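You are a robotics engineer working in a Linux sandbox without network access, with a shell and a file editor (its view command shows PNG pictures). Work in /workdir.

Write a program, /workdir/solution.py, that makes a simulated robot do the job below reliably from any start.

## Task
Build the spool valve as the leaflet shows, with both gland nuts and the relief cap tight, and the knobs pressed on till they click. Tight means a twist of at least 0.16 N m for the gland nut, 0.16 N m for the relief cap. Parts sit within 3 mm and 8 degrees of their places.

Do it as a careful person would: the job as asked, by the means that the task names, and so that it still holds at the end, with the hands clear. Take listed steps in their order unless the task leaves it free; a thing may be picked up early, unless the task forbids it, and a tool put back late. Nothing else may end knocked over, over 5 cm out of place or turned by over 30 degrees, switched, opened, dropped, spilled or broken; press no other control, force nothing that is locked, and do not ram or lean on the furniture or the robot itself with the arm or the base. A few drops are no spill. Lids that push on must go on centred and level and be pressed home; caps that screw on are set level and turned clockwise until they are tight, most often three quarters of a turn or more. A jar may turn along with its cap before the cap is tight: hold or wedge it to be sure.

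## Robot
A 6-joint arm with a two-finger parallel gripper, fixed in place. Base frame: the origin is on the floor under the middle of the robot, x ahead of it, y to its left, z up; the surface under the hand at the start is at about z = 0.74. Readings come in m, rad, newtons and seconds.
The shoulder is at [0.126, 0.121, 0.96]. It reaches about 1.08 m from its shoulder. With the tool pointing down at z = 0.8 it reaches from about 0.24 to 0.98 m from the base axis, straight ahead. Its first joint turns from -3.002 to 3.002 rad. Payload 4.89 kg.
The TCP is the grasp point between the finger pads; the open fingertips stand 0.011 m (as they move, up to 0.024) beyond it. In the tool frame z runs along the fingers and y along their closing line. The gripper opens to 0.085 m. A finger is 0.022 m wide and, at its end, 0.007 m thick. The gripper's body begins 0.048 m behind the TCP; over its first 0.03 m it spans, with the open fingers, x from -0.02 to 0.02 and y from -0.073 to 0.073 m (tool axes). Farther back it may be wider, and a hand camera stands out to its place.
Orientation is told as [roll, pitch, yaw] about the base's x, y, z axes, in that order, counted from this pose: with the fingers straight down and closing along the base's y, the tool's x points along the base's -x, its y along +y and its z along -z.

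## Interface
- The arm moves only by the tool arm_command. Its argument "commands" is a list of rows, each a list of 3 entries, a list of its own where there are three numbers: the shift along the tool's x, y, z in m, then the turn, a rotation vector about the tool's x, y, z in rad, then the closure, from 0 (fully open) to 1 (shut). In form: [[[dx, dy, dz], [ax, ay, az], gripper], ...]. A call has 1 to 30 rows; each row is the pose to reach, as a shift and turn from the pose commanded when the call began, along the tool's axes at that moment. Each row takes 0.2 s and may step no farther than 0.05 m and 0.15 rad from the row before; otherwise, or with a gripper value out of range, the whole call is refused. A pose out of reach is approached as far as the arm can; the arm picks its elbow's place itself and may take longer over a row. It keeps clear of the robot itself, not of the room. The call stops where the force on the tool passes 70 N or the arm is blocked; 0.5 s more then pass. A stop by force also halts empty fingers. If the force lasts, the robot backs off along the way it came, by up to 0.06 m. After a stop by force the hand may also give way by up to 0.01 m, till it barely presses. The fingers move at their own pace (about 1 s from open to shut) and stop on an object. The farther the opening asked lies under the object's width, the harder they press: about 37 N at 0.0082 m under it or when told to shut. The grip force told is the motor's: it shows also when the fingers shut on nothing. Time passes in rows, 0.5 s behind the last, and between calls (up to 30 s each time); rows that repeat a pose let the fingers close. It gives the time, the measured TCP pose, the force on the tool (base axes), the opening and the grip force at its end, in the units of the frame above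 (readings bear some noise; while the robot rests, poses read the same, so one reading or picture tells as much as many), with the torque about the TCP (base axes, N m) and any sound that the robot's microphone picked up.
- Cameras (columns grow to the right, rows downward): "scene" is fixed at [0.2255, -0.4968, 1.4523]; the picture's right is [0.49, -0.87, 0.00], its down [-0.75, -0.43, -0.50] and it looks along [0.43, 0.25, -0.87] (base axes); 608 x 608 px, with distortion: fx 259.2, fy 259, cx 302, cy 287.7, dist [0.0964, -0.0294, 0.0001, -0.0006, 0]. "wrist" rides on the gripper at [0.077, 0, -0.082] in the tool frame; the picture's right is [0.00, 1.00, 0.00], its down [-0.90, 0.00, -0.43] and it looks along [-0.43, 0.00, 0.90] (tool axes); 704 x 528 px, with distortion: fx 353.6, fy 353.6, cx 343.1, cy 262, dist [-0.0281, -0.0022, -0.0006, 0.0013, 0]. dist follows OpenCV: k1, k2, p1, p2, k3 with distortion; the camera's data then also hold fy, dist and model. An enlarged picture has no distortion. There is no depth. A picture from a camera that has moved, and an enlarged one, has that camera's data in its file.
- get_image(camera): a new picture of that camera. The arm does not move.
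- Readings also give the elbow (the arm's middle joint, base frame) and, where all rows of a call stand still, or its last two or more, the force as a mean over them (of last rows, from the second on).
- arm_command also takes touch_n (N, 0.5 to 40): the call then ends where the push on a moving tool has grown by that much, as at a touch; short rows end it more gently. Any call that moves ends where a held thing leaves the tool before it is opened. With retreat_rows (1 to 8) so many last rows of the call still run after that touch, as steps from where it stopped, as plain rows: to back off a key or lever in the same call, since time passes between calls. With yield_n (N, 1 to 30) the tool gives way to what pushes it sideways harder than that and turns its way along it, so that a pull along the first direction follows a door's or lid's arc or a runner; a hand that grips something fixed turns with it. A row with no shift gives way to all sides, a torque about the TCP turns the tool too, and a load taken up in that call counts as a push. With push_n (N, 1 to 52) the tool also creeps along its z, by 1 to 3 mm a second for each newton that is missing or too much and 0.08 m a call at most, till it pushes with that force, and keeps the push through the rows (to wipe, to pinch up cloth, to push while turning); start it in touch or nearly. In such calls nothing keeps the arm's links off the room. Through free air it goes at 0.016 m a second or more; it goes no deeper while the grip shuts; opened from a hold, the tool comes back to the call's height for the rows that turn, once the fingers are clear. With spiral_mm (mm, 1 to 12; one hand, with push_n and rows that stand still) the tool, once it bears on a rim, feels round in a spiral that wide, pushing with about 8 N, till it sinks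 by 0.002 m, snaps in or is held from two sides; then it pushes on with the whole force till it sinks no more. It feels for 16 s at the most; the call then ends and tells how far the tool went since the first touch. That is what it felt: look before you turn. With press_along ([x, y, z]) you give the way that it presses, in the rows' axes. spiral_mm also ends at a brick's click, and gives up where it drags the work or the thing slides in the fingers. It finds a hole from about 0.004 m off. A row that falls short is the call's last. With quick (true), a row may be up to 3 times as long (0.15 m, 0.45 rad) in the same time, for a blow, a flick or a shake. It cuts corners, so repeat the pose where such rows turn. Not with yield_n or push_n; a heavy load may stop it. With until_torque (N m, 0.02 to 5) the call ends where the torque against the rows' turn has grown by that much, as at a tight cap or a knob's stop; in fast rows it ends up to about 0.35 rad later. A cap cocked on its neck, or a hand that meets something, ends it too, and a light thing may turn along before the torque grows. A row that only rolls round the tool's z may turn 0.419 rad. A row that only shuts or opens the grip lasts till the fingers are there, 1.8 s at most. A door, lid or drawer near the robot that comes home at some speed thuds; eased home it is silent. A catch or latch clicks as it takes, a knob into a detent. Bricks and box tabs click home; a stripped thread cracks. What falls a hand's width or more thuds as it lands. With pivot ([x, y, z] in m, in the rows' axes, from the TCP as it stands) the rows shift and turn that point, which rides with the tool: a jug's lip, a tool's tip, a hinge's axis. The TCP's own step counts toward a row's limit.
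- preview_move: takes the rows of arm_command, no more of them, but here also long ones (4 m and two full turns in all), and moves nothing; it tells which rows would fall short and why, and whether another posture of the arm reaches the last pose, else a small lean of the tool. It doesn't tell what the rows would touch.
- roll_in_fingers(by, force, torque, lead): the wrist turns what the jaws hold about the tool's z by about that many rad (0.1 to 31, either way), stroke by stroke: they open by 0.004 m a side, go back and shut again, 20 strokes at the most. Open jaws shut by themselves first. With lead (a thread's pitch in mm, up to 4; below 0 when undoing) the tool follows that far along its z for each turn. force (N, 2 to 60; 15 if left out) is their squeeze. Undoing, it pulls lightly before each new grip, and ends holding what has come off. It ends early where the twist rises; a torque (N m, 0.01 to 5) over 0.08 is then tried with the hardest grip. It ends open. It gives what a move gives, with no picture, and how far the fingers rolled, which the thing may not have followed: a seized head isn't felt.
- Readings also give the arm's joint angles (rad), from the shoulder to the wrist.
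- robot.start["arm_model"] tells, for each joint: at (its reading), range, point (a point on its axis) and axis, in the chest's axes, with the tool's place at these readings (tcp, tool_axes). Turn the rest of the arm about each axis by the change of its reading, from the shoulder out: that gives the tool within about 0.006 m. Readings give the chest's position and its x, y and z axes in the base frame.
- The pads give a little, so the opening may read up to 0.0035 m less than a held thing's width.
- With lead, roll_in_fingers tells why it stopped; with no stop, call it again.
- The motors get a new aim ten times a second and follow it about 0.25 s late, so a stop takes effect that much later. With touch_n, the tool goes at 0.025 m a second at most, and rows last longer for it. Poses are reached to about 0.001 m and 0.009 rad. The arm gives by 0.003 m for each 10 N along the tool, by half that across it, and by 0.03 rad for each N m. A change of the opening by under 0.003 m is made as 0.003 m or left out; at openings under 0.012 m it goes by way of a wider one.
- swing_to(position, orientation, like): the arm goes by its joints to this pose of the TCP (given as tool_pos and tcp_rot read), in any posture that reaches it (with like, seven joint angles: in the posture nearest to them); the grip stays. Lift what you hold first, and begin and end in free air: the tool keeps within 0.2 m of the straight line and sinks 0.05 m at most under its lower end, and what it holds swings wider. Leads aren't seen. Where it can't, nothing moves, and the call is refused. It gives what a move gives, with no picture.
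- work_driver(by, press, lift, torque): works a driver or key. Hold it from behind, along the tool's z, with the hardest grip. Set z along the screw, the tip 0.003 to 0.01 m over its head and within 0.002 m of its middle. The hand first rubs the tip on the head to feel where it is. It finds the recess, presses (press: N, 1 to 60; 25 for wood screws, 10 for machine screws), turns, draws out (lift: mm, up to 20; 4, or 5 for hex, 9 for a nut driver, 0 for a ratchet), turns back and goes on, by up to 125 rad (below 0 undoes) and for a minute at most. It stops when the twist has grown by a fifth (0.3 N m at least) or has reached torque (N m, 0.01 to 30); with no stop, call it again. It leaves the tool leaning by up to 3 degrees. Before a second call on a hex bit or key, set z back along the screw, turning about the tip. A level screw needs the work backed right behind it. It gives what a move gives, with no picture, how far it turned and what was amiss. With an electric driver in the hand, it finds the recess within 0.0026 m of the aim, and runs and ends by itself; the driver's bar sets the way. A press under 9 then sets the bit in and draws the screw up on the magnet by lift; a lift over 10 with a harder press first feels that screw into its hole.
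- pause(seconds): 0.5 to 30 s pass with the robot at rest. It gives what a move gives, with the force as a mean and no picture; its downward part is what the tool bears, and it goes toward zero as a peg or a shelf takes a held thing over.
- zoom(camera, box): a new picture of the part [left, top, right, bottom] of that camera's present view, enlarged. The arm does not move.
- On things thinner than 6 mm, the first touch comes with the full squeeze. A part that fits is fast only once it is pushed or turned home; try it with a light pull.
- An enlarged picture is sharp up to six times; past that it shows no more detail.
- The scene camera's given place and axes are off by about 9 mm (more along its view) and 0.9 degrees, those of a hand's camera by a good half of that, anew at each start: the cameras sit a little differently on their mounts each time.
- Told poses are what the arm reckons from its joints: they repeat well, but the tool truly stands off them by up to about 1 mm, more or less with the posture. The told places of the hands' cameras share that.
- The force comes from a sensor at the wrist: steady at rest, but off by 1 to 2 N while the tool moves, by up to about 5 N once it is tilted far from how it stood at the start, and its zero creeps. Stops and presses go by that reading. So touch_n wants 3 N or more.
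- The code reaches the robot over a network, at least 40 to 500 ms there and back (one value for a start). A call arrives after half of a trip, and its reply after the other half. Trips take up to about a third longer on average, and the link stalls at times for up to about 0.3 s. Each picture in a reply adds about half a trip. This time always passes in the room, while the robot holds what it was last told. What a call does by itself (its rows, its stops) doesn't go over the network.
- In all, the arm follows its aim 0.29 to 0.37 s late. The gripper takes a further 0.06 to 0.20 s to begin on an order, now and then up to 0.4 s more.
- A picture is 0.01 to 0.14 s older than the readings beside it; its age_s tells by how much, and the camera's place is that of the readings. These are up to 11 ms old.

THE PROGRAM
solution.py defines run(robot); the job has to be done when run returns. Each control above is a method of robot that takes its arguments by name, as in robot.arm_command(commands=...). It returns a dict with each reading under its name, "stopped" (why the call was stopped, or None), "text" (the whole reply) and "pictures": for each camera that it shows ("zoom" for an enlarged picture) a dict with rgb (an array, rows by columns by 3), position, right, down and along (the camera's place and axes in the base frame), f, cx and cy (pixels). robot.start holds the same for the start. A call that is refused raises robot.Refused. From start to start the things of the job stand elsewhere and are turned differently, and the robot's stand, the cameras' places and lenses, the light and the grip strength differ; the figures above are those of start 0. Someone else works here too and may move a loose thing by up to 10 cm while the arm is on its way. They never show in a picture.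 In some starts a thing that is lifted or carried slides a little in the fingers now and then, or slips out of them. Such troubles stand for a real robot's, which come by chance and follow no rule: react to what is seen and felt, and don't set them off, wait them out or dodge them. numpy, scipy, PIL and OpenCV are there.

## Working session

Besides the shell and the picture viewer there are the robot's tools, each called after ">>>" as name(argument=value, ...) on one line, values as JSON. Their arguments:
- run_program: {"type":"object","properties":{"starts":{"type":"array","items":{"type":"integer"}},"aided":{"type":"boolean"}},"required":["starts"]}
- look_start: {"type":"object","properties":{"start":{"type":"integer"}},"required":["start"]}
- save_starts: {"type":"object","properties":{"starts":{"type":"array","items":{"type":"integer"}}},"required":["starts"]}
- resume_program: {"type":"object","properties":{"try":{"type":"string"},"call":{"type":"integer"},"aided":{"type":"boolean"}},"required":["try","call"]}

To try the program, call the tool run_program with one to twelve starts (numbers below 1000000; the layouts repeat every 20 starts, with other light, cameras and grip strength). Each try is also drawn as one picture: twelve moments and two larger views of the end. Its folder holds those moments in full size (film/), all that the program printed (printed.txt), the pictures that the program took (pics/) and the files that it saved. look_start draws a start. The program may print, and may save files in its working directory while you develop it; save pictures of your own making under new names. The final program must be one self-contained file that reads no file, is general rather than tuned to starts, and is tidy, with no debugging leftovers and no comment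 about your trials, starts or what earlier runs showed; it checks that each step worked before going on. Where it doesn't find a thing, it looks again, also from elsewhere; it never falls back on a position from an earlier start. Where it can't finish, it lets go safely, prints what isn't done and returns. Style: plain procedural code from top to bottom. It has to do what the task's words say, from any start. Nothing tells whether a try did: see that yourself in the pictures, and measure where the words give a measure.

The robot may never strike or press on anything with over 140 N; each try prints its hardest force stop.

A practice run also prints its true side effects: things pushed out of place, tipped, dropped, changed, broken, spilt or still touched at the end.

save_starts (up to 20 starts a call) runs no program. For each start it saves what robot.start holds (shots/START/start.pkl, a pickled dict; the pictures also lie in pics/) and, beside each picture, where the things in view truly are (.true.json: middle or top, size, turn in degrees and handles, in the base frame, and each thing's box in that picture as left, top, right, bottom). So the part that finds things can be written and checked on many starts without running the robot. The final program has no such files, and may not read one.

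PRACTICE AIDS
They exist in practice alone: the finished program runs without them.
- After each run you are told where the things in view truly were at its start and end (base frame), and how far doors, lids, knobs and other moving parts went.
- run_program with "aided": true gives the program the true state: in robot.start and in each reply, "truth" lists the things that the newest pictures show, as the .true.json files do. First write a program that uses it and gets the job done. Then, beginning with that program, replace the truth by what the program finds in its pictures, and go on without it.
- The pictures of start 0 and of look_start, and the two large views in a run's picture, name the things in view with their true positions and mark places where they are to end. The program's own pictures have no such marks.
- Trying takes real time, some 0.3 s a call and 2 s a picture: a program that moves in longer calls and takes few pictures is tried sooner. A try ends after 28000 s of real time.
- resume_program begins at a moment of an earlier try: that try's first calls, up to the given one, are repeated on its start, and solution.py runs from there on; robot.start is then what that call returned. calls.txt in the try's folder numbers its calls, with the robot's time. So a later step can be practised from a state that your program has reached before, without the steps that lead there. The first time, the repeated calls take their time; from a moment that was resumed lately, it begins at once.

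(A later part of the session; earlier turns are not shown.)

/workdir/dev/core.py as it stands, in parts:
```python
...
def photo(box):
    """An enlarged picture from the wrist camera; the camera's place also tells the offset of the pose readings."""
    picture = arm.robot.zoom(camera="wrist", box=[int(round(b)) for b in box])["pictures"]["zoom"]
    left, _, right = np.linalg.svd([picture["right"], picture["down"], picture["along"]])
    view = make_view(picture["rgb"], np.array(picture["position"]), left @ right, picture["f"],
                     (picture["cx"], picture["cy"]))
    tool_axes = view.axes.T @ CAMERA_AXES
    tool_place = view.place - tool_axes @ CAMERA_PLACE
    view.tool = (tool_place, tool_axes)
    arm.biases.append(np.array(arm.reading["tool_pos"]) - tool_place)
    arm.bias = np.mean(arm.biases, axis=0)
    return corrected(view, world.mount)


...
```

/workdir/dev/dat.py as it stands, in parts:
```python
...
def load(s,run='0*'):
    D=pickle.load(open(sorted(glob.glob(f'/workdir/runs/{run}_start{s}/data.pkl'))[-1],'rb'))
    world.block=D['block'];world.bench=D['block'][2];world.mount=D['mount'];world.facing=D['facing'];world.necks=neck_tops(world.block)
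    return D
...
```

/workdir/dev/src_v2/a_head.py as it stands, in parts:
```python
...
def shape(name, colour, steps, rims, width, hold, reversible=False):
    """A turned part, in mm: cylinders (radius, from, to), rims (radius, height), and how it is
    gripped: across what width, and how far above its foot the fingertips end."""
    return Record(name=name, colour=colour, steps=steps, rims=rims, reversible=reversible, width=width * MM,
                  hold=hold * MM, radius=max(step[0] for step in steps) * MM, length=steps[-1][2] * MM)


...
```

>>> run_program(starts=[113,114,115,116,117,118,119,120,121,122,123,124], aided=false)

```text
start 113: the program ran to its end; ended at 1021 s after 538 calls; force stops 0; side effects: none; picture: runs/027_start113/film.png
truly, at the start (base frame, m): valve sleeve middle [0.6, -0.508, 0.768], turned -3.0 degrees; spool spring middle [0.778, -0.37, 0.751], turned -68.0 degrees; stemmed spool middle [0.665, -0.182, 0.779], turned 84.0 degrees; valve sleeve middle [0.782, -0.427, 0.768], turned -41.0 degrees; spool spring middle [0.723, -0.276, 0.759], turned 44.0 degrees; stemmed spool middle [0.58, -0.197, 0.779], turned -153.0 degrees; steel ball middle [0.77, -0.476, 0.748], turned -117.0 degrees; relief spring middle [0.478, -0.416, 0.75], turned 21.0 degrees; bronze plunger middle [0.352, -0.544, 0.748], turned 110.0 degrees; gland nut middle [0.53, -0.348, 0.747], turned 110.0 degrees; spool knob middle [0.251, -0.626, 0.753], turned -22.0 degrees; gland nut middle [0.376, -0.394, 0.747], turned 17.0 degrees; spool knob middle [0.606, -0.617, 0.753], turned -164.0 degrees; relief cap middle [0.54, -0.603, 0.752], turned 103.0 degrees
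truly, at the end (base frame, m): bronze plunger middle [0.599, -0.412, 0.816], turned 106.0 degrees; gland nut middle [0.695, -0.316, 0.818], turned -156.0 degrees; spool knob middle [0.647, -0.364, 0.864], turned -8.0 degrees; gland nut middle [0.647, -0.364, 0.818], turned 25.0 degrees; spool knob middle [0.695, -0.316, 0.864], turned -164.0 degrees; relief cap middle [0.599, -0.412, 0.822], turned 111.0 degrees; relief board middle [0.476, -0.521, 0.746], turned -135.0 degrees; leaflet middle [0.855, -0.629, 0.873], turned -136.0 degrees; spool board middle [0.852, -0.209, 0.746], turned -135.0 degrees
The valve is built.

start 114: the program ran to its end; ended at 962 s after 542 calls; force stops 0; side effects: none; picture: runs/027_start114/film.png
truly, at the start (base frame, m): valve sleeve middle [0.785, 0.056, 0.776], turned 157.0 degrees; spool spring middle [0.584, 0.466, 0.751], turned 89.0 degrees; stemmed spool middle [0.741, 0.378, 0.779], turned -61.0 degrees; valve sleeve middle [0.527, 0.505, 0.768], turned 89.0 degrees; spool spring middle [0.692, 0.41, 0.751], turned 32.0 degrees; stemmed spool middle [0.692, 0.47, 0.779], turned 61.0 degrees; steel ball middle [0.53, 0.263, 0.748], turned -41.0 degrees; relief spring middle [0.713, 0.258, 0.75], turned 80.0 degrees; bronze plunger middle [0.773, 0.181, 0.748], turned -18.0 degrees; gland nut middle [0.862, -0.11, 0.747], turned -118.0 degrees; spool knob middle [0.935, 0.137, 0.753], turned 129.0 degrees; gland nut middle [0.838, 0.266, 0.747], turned -70.0 degrees; spool knob middle [0.817, -0.201, 0.753], turned -1.0 degrees; relief cap middle [0.863, 0.12, 0.752], turned -26.0 degrees
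truly, at the end (base frame, m): stemmed spool middle [0.67, 0.2, 0.823], turned -61.0 degrees; stemmed spool middle [0.718, 0.152, 0.823], turned 60.0 degrees; bronze plunger middle [0.766, 0.104, 0.816], turned -126.0 degrees; gland nut middle [0.718, 0.152, 0.818], turned -155.0 degrees; spool knob middle [0.67, 0.2, 0.864], turned 129.0 degrees; gland nut middle [0.67, 0.2, 0.818], turned -57.0 degrees; spool knob middle [0.718, 0.152, 0.864], turned -2.0 degrees; relief cap middle [0.766, 0.104, 0.822], turned -19.0 degrees; relief board middle [0.875, -0.019, 0.746], turned -45.0 degrees; leaflet middle [0.979, 0.367, 0.873], turned -46.0 degrees; spool board middle [0.562, 0.357, 0.746], turned -45.0 degrees
The valve is built.

start 115: the program ran to its end; ended at 1162 s after 608 calls; force stops 0; side effects: none; picture: runs/027_start115/film.png
truly, at the start (base frame, m): valve sleeve middle [0.633, -0.169, 0.768], turned 67.0 degrees; spool spring middle [0.835, -0.304, 0.751], turned 27.0 degrees; stemmed spool middle [0.67, -0.198, 0.779], turned -33.0 degrees; valve sleeve middle [0.684, -0.416, 0.768], turned -31.0 degrees; spool spring middle [0.599, -0.207, 0.751], turned -150.0 degrees; stemmed spool middle [0.787, -0.378, 0.779], turned -174.0 degrees; steel ball middle [0.427, -0.242, 0.748], turned 21.0 degrees; relief spring middle [0.615, -0.54, 0.75], turned 50.0 degrees; bronze plunger middle [0.252, -0.408, 0.748], turned -167.0 degrees; gland nut middle [0.416, -0.659, 0.747], turned -49.0 degrees; spool knob middle [0.201, -0.506, 0.753], turned 108.0 degrees; gland nut middle [0.5, -0.566, 0.747], turned -34.0 degrees; spool knob middle [0.479, -0.695, 0.753], turned -178.0 degrees; relief cap middle [0.392, -0.413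, 0.752], turned 95.0 degrees
truly, at the end (base frame, m): stemmed spool middle [0.589, -0.351, 0.823], turned -33.0 degrees; stemmed spool middle [0.541, -0.4, 0.823], turned 166.0 degrees; bronze plunger middle [0.493, -0.447, 0.816], turned -168.0 degrees; gland nut middle [0.541, -0.399, 0.818], turned -40.0 degrees; spool knob middle [0.541, -0.4, 0.864], turned 108.0 degrees; gland nut middle [0.589, -0.351, 0.818], turned -31.0 degrees; spool knob middle [0.589, -0.351, 0.864], turned -179.0 degrees; relief cap middle [0.493, -0.447, 0.822], turned 99.0 degrees; relief board middle [0.37, -0.556, 0.746], turned -135.0 degrees; leaflet middle [0.722, -0.673, 0.873], turned -132.0 degrees; spool board middle [0.746, -0.244, 0.746], turned -135.0 degrees
The valve is built.

start 116: the program ran to its end; ended at 1051 s after 582 calls; force stops 0; side effects: none; picture: runs/027_start116/film.png
truly, at the start (base frame, m): valve sleeve middle [0.577, -0.453, 0.768], turned 167.0 degrees; spool spring middle [0.535, -0.393, 0.751], turned -35.0 degrees; stemmed spool middle [0.659, -0.375, 0.779], turned 30.0 degrees; valve sleeve middle [0.678, -0.294, 0.768], turned -52.0 degrees; spool spring middle [0.599, -0.402, 0.751], turned 16.0 degrees; stemmed spool middle [1.013, -0.381, 0.779], turned 101.0 degrees; steel ball middle [0.693, -0.628, 0.748], turned 110.0 degrees; relief spring middle [0.302, -0.548, 0.75], turned -48.0 degrees; bronze plunger middle [0.762, -0.549, 0.748], turned -107.0 degrees; gland nut middle [0.844, -0.493, 0.747], turned -33.0 degrees; spool knob middle [0.548, -0.883, 0.753], turned -38.0 degrees; gland nut middle [0.62, -0.62, 0.747], turned 73.0 degrees; spool knob middle [0.394, -0.793, 0.753], turned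 159.0 degrees; relief cap middle [0.523, -0.704, 0.752], turned 103.0 degrees; relief board middle [0.511, -0.627, 0.746], turned -135.0 degrees
truly, at the end (base frame, m): stemmed spool middle [0.731, -0.422, 0.823], turned -146.0 degrees; bronze plunger middle [0.634, -0.519, 0.816], turned -101.0 degrees; gland nut middle [0.73, -0.422, 0.818], turned 66.0 degrees; spool knob middle [0.731, -0.422, 0.864], turned 97.0 degrees; gland nut middle [0.682, -0.47, 0.818], turned -103.0 degrees; spool knob middle [0.683, -0.471, 0.864], turned -23.0 degrees; relief cap middle [0.634, -0.518, 0.822], turned 108.0 degrees; relief board middle [0.511, -0.627, 0.746], turned -135.0 degrees; leaflet middle [0.887, -0.686, 0.873], turned -132.0 degrees; spool board middle [0.887, -0.315, 0.746], turned -135.0 degrees
The valve is built.

start 117: the program ran to its end; ended at 1206 s after 557 calls; force stops 0; side effects: none; picture: runs/027_start117/film.png
truly, at the start (base frame, m): valve sleeve middle [0.68, -0.55, 0.768], turned -109.0 degrees; spool spring middle [0.913, -0.435, 0.751], turned -93.0 degrees; stemmed spool middle [0.763, -0.518, 0.779], turned -14.0 degrees; valve sleeve middle [0.577, -0.377, 0.768], turned -146.0 degrees; spool spring middle [0.873, -0.399, 0.751], turned 3.0 degrees; stemmed spool middle [0.696, -0.157, 0.779], turned 94.0 degrees; steel ball middle [0.401, -0.521, 0.748], turned -125.0 degrees; relief spring middle [0.353, -0.512, 0.75], turned -8.0 degrees; bronze plunger middle [0.425, -0.47, 0.748], turned -105.0 degrees; gland nut middle [0.395, -0.412, 0.747], turned -7.0 degrees; spool knob middle [0.286, -0.748, 0.753], turned -28.0 degrees; gland nut middle [0.529, -0.801, 0.747], turned 30.0 degrees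; spool knob middle [0.582, -0.617, 0.753], turned -81.0 degrees; relief cap middle [0.443, -0.37, 0.752], turned -42.0 degrees
truly, at the end (base frame, m): stemmed spool middle [0.695, -0.387, 0.823], turned 168.0 degrees; stemmed spool middle [0.647, -0.435, 0.823], turned -82.0 degrees; bronze plunger middle [0.599, -0.483, 0.816], turned -102.0 degrees; gland nut middle [0.695, -0.387, 0.818], turned 180.0 degrees; spool knob middle [0.647, -0.435, 0.864], turned 147.0 degrees; gland nut middle [0.647, -0.435, 0.818], turned -13.0 degrees; spool knob middle [0.695, -0.387, 0.864], turned 94.0 degrees; relief cap middle [0.599, -0.483, 0.822], turned -33.0 degrees; relief board middle [0.476, -0.592, 0.746], turned -135.0 degrees; leaflet middle [0.892, -0.659, 0.873], turned -139.0 degrees; spool board middle [0.852, -0.279, 0.746], turned -135.0 degrees
The valve is built.

start 118: the program ran to its end; ended at 1181 s after 548 calls; force stops 0; side effects: none; picture: runs/027_start118/film.png
truly, at the start (base frame, m): valve sleeve middle [0.714, -0.373, 0.768], turned 51.0 degrees; spool spring middle [0.777, -0.431, 0.751], turned -170.0 degrees; stemmed spool middle [0.646, -0.288, 0.779], turned -36.0 degrees; valve sleeve middle [0.696, -0.137, 0.768], turned -77.0 degrees; spool spring middle [0.614, -0.518, 0.751], turned -139.0 degrees; stemmed spool middle [0.626, -0.127, 0.779], turned 35.0 degrees; steel ball middle [0.472, -0.393, 0.748], turned 164.0 degrees; relief spring middle [0.375, -0.778, 0.75], turned -119.0 degrees; bronze plunger middle [0.349, -0.498, 0.748], turned 74.0 degrees; gland nut middle [0.52, -0.635, 0.747], turned 69.0 degrees; spool knob middle [0.475, -0.763, 0.753], turned -96.0 degrees; gland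 nut middle [0.671, -0.536, 0.747], turned -127.0 degrees; spool knob middle [0.568, -0.59, 0.753], turned -70.0 degrees; relief cap middle [0.422, -0.454, 0.752], turned -104.0 degrees; relief board middle [0.405, -0.592, 0.746], turned -135.0 degrees
truly, at the end (base frame, m): bronze plunger middle [0.528, -0.483, 0.816], turned 77.0 degrees; gland nut middle [0.576, -0.435, 0.818], turned 78.0 degrees; spool knob middle [0.576, -0.435, 0.864], turned -96.0 degrees; gland nut middle [0.624, -0.387, 0.818], turned -122.0 degrees; spool knob middle [0.625, -0.387, 0.864], turned -68.0 degrees; relief cap middle [0.528, -0.483, 0.822], turned -98.0 degrees; relief board middle [0.405, -0.592, 0.746], turned -135.0 degrees; leaflet middle [0.865, -0.63, 0.873], turned -134.0 degrees; spool board middle [0.781, -0.279, 0.746], turned -135.0 degrees
The valve is built.

start 119: the program ran to its end; ended at 1109 s after 565 calls; force stops 0; side effects: none; picture: runs/027_start119/film.png
truly, at the start (base frame, m): valve sleeve middle [0.8, -0.177, 0.768], turned 71.0 degrees; spool spring middle [0.603, -0.248, 0.751], turned 5.0 degrees; stemmed spool middle [0.709, -0.18, 0.779], turned -37.0 degrees; valve sleeve middle [0.525, -0.391, 0.768], turned 24.0 degrees; stemmed spool middle [0.754, -0.388, 0.787], turned -21.0 degrees; relief spring middle [0.401, -0.372, 0.75], turned 22.0 degrees; gland nut middle [0.566, -0.822, 0.747], turned 74.0 degrees; spool knob middle [0.298, -0.609, 0.753], turned 109.0 degrees; gland nut middle [0.4, -0.799, 0.747], turned 80.0 degrees; spool knob middle [0.528, -0.692, 0.753], turned -128.0 degrees; relief cap middle [0.347, -0.754, 0.752], turned 7.0 degrees; relief board middle [0.476, -0.592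, 0.746], turned -135.0 degrees
truly, at the end (base frame, m): bronze plunger middle [0.599, -0.483, 0.816], turned -136.0 degrees; gland nut middle [0.695, -0.387, 0.818], turned -158.0 degrees; spool knob middle [0.647, -0.435, 0.864], turned -70.0 degrees; gland nut middle [0.647, -0.435, 0.818], turned -93.0 degrees; spool knob middle [0.695, -0.387, 0.864], turned 45.0 degrees; relief cap middle [0.599, -0.483, 0.822], turned 11.0 degrees; relief board middle [0.476, -0.592, 0.746], turned -135.0 degrees; leaflet middle [0.894, -0.632, 0.873], turned -136.0 degrees; spool board middle [0.852, -0.279, 0.746], turned -135.0 degrees
The valve is built.

start 120: the program ran to its end; ended at 1070 s after 542 calls; force stops 0; side effects: none; picture: runs/027_start120/film.png
truly, at the start (base frame, m): valve sleeve middle [0.712, -0.147, 0.768], turned 147.0 degrees; spool spring middle [0.615, -0.294, 0.751], turned -78.0 degrees; stemmed spool middle [0.764, -0.209, 0.779], turned 173.0 degrees; valve sleeve middle [0.735, -0.523, 0.768], turned 73.0 degrees; spool spring middle [0.981, -0.288, 0.751], turned -180.0 degrees; stemmed spool middle [0.837, -0.43, 0.779], turned -155.0 degrees; steel ball middle [0.362, -0.421, 0.748], turned -17.0 degrees; relief spring middle [0.707, -0.255, 0.75], turned 48.0 degrees; bronze plunger middle [0.6, -0.58, 0.748], turned -101.0 degrees; gland nut middle [0.403, -0.639, 0.747], turned 167.0 degrees; spool knob middle [0.487, -0.713, 0.753], turned 175.0 degrees; gland nut middle [0.33, -0.545, 0.747], turned 49.0 degrees; spool knob middle [0.278, -0.635, 0.753], turned 115.0 degrees; relief cap middle [0.526, -0.393, 0.752], turned -85.0 degrees
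truly, at the end (base frame, m): stemmed spool middle [0.683, -0.399, 0.823], turned 173.0 degrees; stemmed spool middle [0.731, -0.351, 0.823], turned -148.0 degrees; bronze plunger middle [0.634, -0.447, 0.816], turned -102.0 degrees; gland nut middle [0.731, -0.351, 0.818], turned 172.0 degrees; spool knob middle [0.731, -0.351, 0.864], turned 175.0 degrees; gland nut middle [0.683, -0.399, 0.818], turned 58.0 degrees; spool knob middle [0.683, -0.399, 0.864], turned 116.0 degrees; relief cap middle [0.634, -0.447, 0.822], turned -78.0 degrees; relief board middle [0.511, -0.556, 0.746], turned -135.0 degrees; leaflet middle [0.924, -0.561, 0.873], turned -139.0 degrees; spool board middle [0.888, -0.244, 0.746], turned -135.0 degrees
The valve is built.

start 121: the program ran to its end; ended at 1233 s after 648 calls; force stops 0; side effects: none; picture: runs/027_start121/film.png
truly, at the start (base frame, m): valve sleeve middle [0.754, -0.472, 0.768], turned -104.0 degrees; spool spring middle [0.75, -0.362, 0.749], turned -135.0 degrees; stemmed spool middle [0.702, -0.227, 0.75], turned 131.0 degrees; valve sleeve middle [0.565, -0.324, 0.754], turned 45.0 degrees; spool spring middle [0.708, -0.4, 0.749], turned 43.0 degrees; stemmed spool middle [0.849, -0.398, 0.779], turned 106.0 degrees; steel ball middle [0.172, -0.607, 0.748], turned -97.0 degrees; relief spring middle [0.454, -0.748, 0.75], turned 2.0 degrees; bronze plunger middle [0.453, -0.34, 0.748], turned -68.0 degrees; gland nut middle [0.683, -0.519, 0.747], turned 13.0 degrees; spool knob middle [0.539, -0.57, 0.753], turned 120.0 degrees; gland nut middle [0.415, -0.431, 0.747], turned 34.0 degrees; spool knob middle [0.437, -0.672, 0.753], turned 16.0 degrees; relief cap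 middle [0.507, -0.83, 0.752], turned 3.0 degrees
truly, at the end (base frame, m): bronze plunger middle [0.564, -0.447, 0.816], turned -71.0 degrees; gland nut middle [0.66, -0.351, 0.818], turned -159.0 degrees; spool knob middle [0.66, -0.351, 0.864], turned -61.0 degrees; gland nut middle [0.612, -0.399, 0.818], turned -139.0 degrees; spool knob middle [0.612, -0.399, 0.864], turned -167.0 degrees; relief cap middle [0.564, -0.447, 0.822], turned -41.0 degrees; relief board middle [0.441, -0.556, 0.746], turned -135.0 degrees; leaflet middle [0.848, -0.588, 0.873], turned -136.0 degrees
The valve is built.

start 122: the program ran to its end; ended at 1013 s after 557 calls; force stops 0; side effects: none; picture: runs/027_start122/film.png
truly, at the start (base frame, m): valve sleeve middle [0.584, 0.076, 0.754], turned -90.0 degrees; spool spring middle [0.806, 0.185, 0.751], turned 105.0 degrees; stemmed spool middle [0.805, 0.142, 0.779], turned -148.0 degrees; valve sleeve middle [0.475, 0.217, 0.768], turned 143.0 degrees; spool spring middle [0.674, 0.171, 0.759], turned -159.0 degrees; stemmed spool middle [0.571, 0.111, 0.75], turned -90.0 degrees; steel ball middle [0.567, -0.013, 0.748], turned 115.0 degrees; relief spring middle [0.602, -0.257, 0.75], turned 78.0 degrees; bronze plunger middle [0.765, 0.071, 0.748], turned -25.0 degrees; gland nut middle [0.574, -0.329, 0.747], turned -43.0 degrees; spool knob middle [0.583, -0.153, 0.753], turned 119.0 degrees; gland nut middle [0.839, 0.004, 0.747], turned -72.0 degrees; spool knob middle [0.848, -0.267, 0.753], turned -1.0 degrees; relief cap middle [0.736, -0.142, 0.752], turned 12.0 degrees; relief board middle [0.655, -0.182, 0.746], turned -90.0 degrees; spool board middle [0.7, 0.305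, 0.746], turned -90.0 degrees
truly, at the end (base frame, m): stemmed spool middle [0.665, 0.05, 0.823], turned -147.0 degrees; stemmed spool middle [0.665, 0.118, 0.823], turned -100.0 degrees; bronze plunger middle [0.665, -0.018, 0.816], turned -25.0 degrees; gland nut middle [0.665, 0.05, 0.818], turned -35.0 degrees; spool knob middle [0.665, 0.118, 0.864], turned 120.0 degrees; gland nut middle [0.665, 0.118, 0.818], turned -62.0 degrees; spool knob middle [0.665, 0.05, 0.864], turned -1.0 degrees; relief cap middle [0.665, -0.018, 0.822], turned 7.0 degrees; relief board middle [0.655, -0.182, 0.746], turned -90.0 degrees; leaflet middle [1.0, 0.097, 0.873], turned -91.0 degrees; spool board middle [0.7, 0.305, 0.746], turned -90.0 degrees
The valve is built.

start 123: the program ran to its end; ended at 1435 s after 667 calls; force stops 0; side effects: none; picture: runs/027_start123/film.png
truly, at the start (base frame, m): valve sleeve middle [0.709, -0.246, 0.768], turned -104.0 degrees; spool spring middle [0.684, -0.19, 0.751], turned 171.0 degrees; stemmed spool middle [0.849, -0.094, 0.779], turned 124.0 degrees; valve sleeve middle [0.813, -0.432, 0.754], turned 64.0 degrees; spool spring middle [0.882, -0.45, 0.751], turned -61.0 degrees; stemmed spool middle [0.765, -0.461, 0.779], turned -165.0 degrees; steel ball middle [0.841, -0.515, 0.748], turned 92.0 degrees; bronze plunger middle [0.691, -0.537, 0.748], turned -48.0 degrees; gland nut middle [0.45, -0.298, 0.747], turned -169.0 degrees; spool knob middle [0.491, -0.395, 0.753], turned -135.0 degrees; gland nut middle [0.554, -0.645, 0.747], turned 107.0 degrees; spool knob middle [0.398, -0.712, 0.753], turned -91.0 degrees; relief cap middle [0.547, -0.339, 0.752], turned -116.0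 degrees
truly, at the end (base frame, m): stemmed spool middle [0.683, -0.399, 0.823], turned 124.0 degrees; stemmed spool middle [0.731, -0.351, 0.823], turned -165.0 degrees; bronze plunger middle [0.635, -0.448, 0.816], turned -50.0 degrees; gland nut middle [0.731, -0.351, 0.818], turned -162.0 degrees; spool knob middle [0.731, -0.351, 0.864], turned -135.0 degrees; gland nut middle [0.683, -0.399, 0.818], turned 67.0 degrees; spool knob middle [0.683, -0.399, 0.864], turned -91.0 degrees; relief cap middle [0.634, -0.447, 0.822], turned -113.0 degrees; relief board middle [0.511, -0.556, 0.746], turned -135.0 degrees; leaflet middle [0.947, -0.617, 0.873], turned -138.0 degrees; spool board middle [0.888, -0.243, 0.746], turned -135.0 degrees
The valve is built.

start 124: the program ran to its end; ended at 1256 s after 588 calls; force stops 0; side effects: none; picture: runs/027_start124/film.png
truly, at the start (base frame, m): valve sleeve middle [0.959, -0.092, 0.768], turned 19.0 degrees; spool spring middle [0.88, -0.034, 0.751], turned 109.0 degrees; stemmed spool middle [0.71, -0.032, 0.779], turned 151.0 degrees; valve sleeve middle [0.786, -0.403, 0.768], turned 39.0 degrees; spool spring middle [0.666, -0.49, 0.751], turned -163.0 degrees; stemmed spool middle [0.914, -0.338, 0.779], turned 173.0 degrees; steel ball middle [0.605, -0.63, 0.748], turned 115.0 degrees; relief spring middle [0.31, -0.522, 0.75], turned 115.0 degrees; bronze plunger middle [0.61, -0.453, 0.756], turned 152.0 degrees; gland nut middle [0.534, -0.301, 0.747], turned 106.0 degrees; spool knob middle [0.403, -0.334, 0.753], turned 34.0 degrees; gland nut middle [0.402, -0.67, 0.747], turned 99.0 degrees; spool knob middle [0.479, -0.378, 0.753], turned -179.0 degrees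; relief cap middle [0.541, -0.608, 0.752], turned -28.0 degrees; relief board middle [0.476, -0.521, 0.746], turned -135.0 degrees
truly, at the end (base frame, m): stemmed spool middle [0.647, -0.364, 0.823], turned 156.0 degrees; stemmed spool middle [0.696, -0.316, 0.823], turned -112.0 degrees; bronze plunger middle [0.599, -0.412, 0.816], turned 55.0 degrees; gland nut middle [0.695, -0.316, 0.818], turned 113.0 degrees; spool knob middle [0.647, -0.364, 0.864], turned 34.0 degrees; gland nut middle [0.647, -0.364, 0.818], turned 57.0 degrees; spool knob middle [0.696, -0.316, 0.864], turned -178.0 degrees; relief cap middle [0.599, -0.412, 0.822], turned -21.0 degrees; relief board middle [0.476, -0.521, 0.746], turned -135.0 degrees; leaflet middle [0.853, -0.614, 0.873], turned -140.0 degrees; spool board middle [0.852, -0.208, 0.746], turned -135.0 degrees
The valve is built.
```

```bash
cd /workdir; cmp solution.py runs/027_start113/solution.py && echo same-as-tested; grep -n "pause" solution.py; grep -nE "truth|open\(|imwrite|_log|print\(" solution.py | cut -c1-110
for d in runs/027_*; do echo "${d##*/} pauses: $(grep pause $d/calls.txt | cut -d' ' -f1 | tr '\n' ' ')"; done
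echo check on logged runs; for d in runs/024_* runs/022_*; do echo -n "$(grep -c pause $d/calls.txt)/$(grep -c 'left the tool' $d/log.txt) "; done; echo; ls runs/027_start113/film
python - <<'EOF'
import cv2,glob,numpy as np
ims=[]
for d in sorted(glob.glob('/workdir/runs/027_*')):
    im=cv2.imread(d+'/film.png')[600:1000,690:1230]; im=cv2.resize(im,(405,300),interpolation=cv2.INTER_AREA)
    cv2.putText(im,d[-3:],(5,22),0,.8,(0,255,255),2); ims.append(im)
cv2.imwrite('/workdir/pics/end27.png',np.vstack([np.hstack(ims[i:i+4]) for i in range(0,12,4)]))
EOF
```

```text
same-as-tested
1614:            arm.robot.pause(seconds=2)
361:def footprint(view, height):
368:    corners = np.clip(footprint(view, height)[:, :2], view.place[:2] - 0.7, view.place[:2] + 0.7)
888:        corners = map_cells(footprint(view, world.bench + height))
1683:        print("The valve is built.")
1685:        print(f"Stopped: {trouble}.")
1686:        print("Not done: " + ", ".join(f"{KINDS[step.kind].name} in bore {step.neck + 1}" for step in ste
027_start113 pauses: 
027_start114 pauses: 
027_start115 pauses: 160 
027_start116 pauses: 
027_start117 pauses: 
027_start118 pauses: 
027_start119 pauses: 
027_start120 pauses: 
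027_start121 pauses: 
027_start122 pauses: 
027_start123 pauses: 337 
027_start124 pauses: 130 
check on logged runs
3/3 0/0 0/0 0/0 0/0 0/0 0/0 0/0 0/0 0/0 2/2 0/0 0/0 0/0 0/0 0/0 0/0 1/1 0/0 0/0 
00_0s.png
01_50s.png
02_73s.png
03_107s.png
04_190s.png
05_240s.png
06_332s.png
07_418s.png
08_579s.png
09_796s.png
10_884s.png
11_1021s.png
```

View /workdir/pics/end27.png

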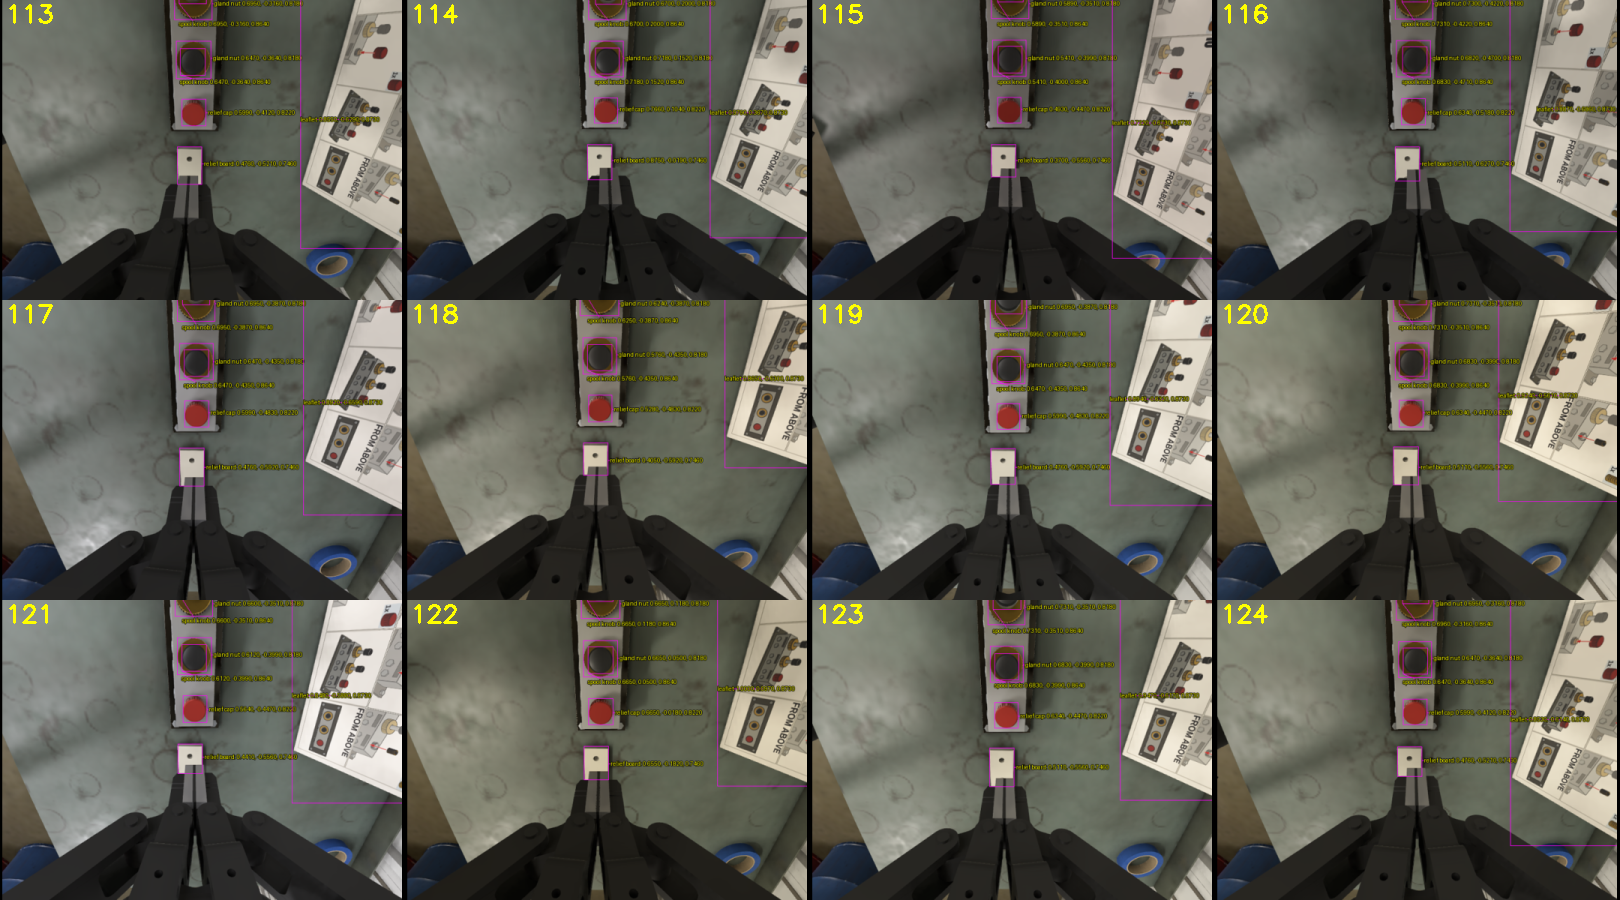

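```bash
cd /workdir && python - <<'EOF'
import cv2,glob,json,numpy as np
cols=[]
for d in sorted(glob.glob('/workdir/runs/027_*')):
    ims=[]
    for f in sorted(glob.glob(d+'/pics/*_zoom.json')):
        j=json.load(open(f))
        if j['along'][2]<-.985 or j['f']<1900: continue
        if abs(j['position'][2]-.987)<.02:
            im=cv2.imread(f[:-4]+'png'); h,w=im.shape[:2]
            ims.append(cv2.resize((255*(im[h//2-220:h//2+220,w//2-220:w//2+220]/255.)**.7).astype(np.uint8),(130,130),interpolation=cv2.INTER_AREA))
    print(d[-3:],len(ims),end='; ')
    ims=(ims+[np.zeros((130,130,3),np.uint8)]*5)[:5]; c=np.vstack(ims); cv2.putText(c,d[-3:],(3,16),0,.55,(0,255,255),2); cols.append(c)
cv2.imwrite('/workdir/pics/bores27.png',np.hstack(cols))
EOF
```

```text
113 4; 114 4; 115 4; 116 4; 117 4; 118 4; 119 4; 120 4; 121 4; 122 4; 123 4; 124 4; 
```

View /workdir/pics/bores27.png

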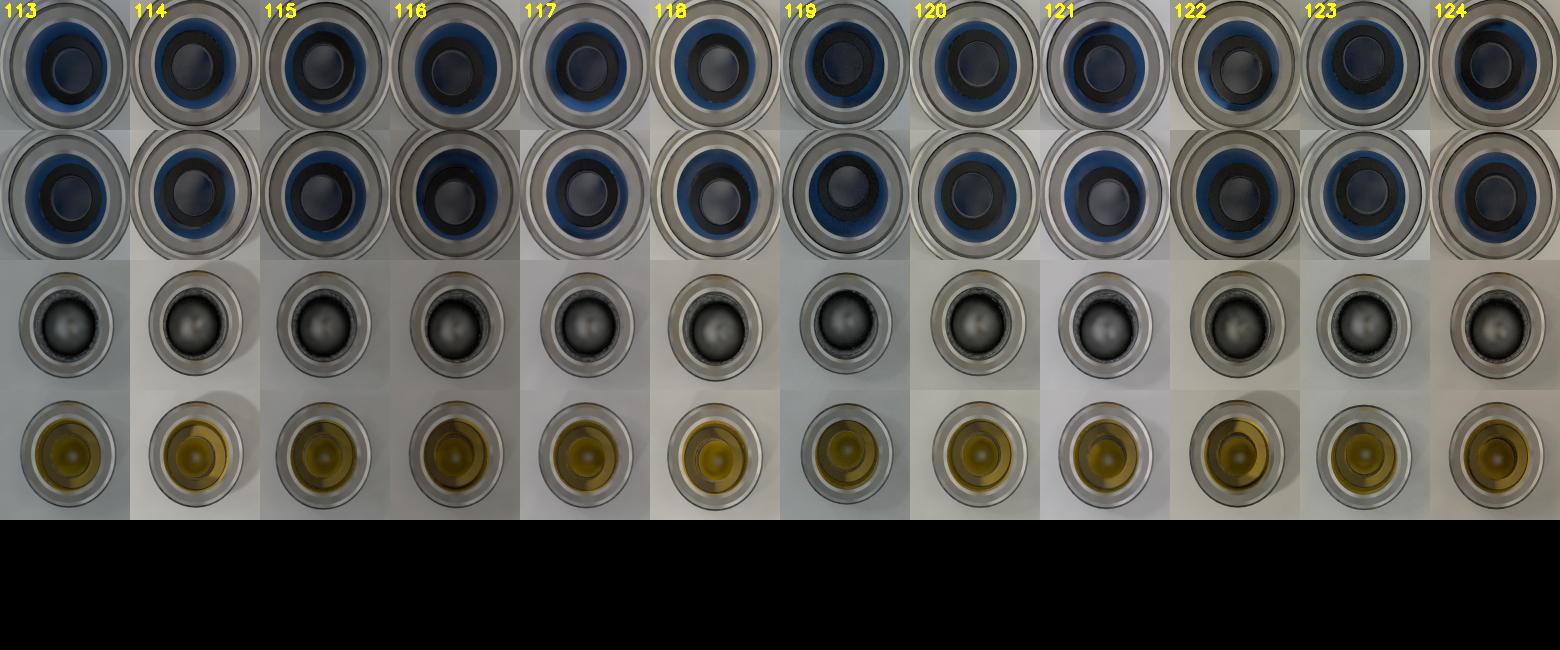

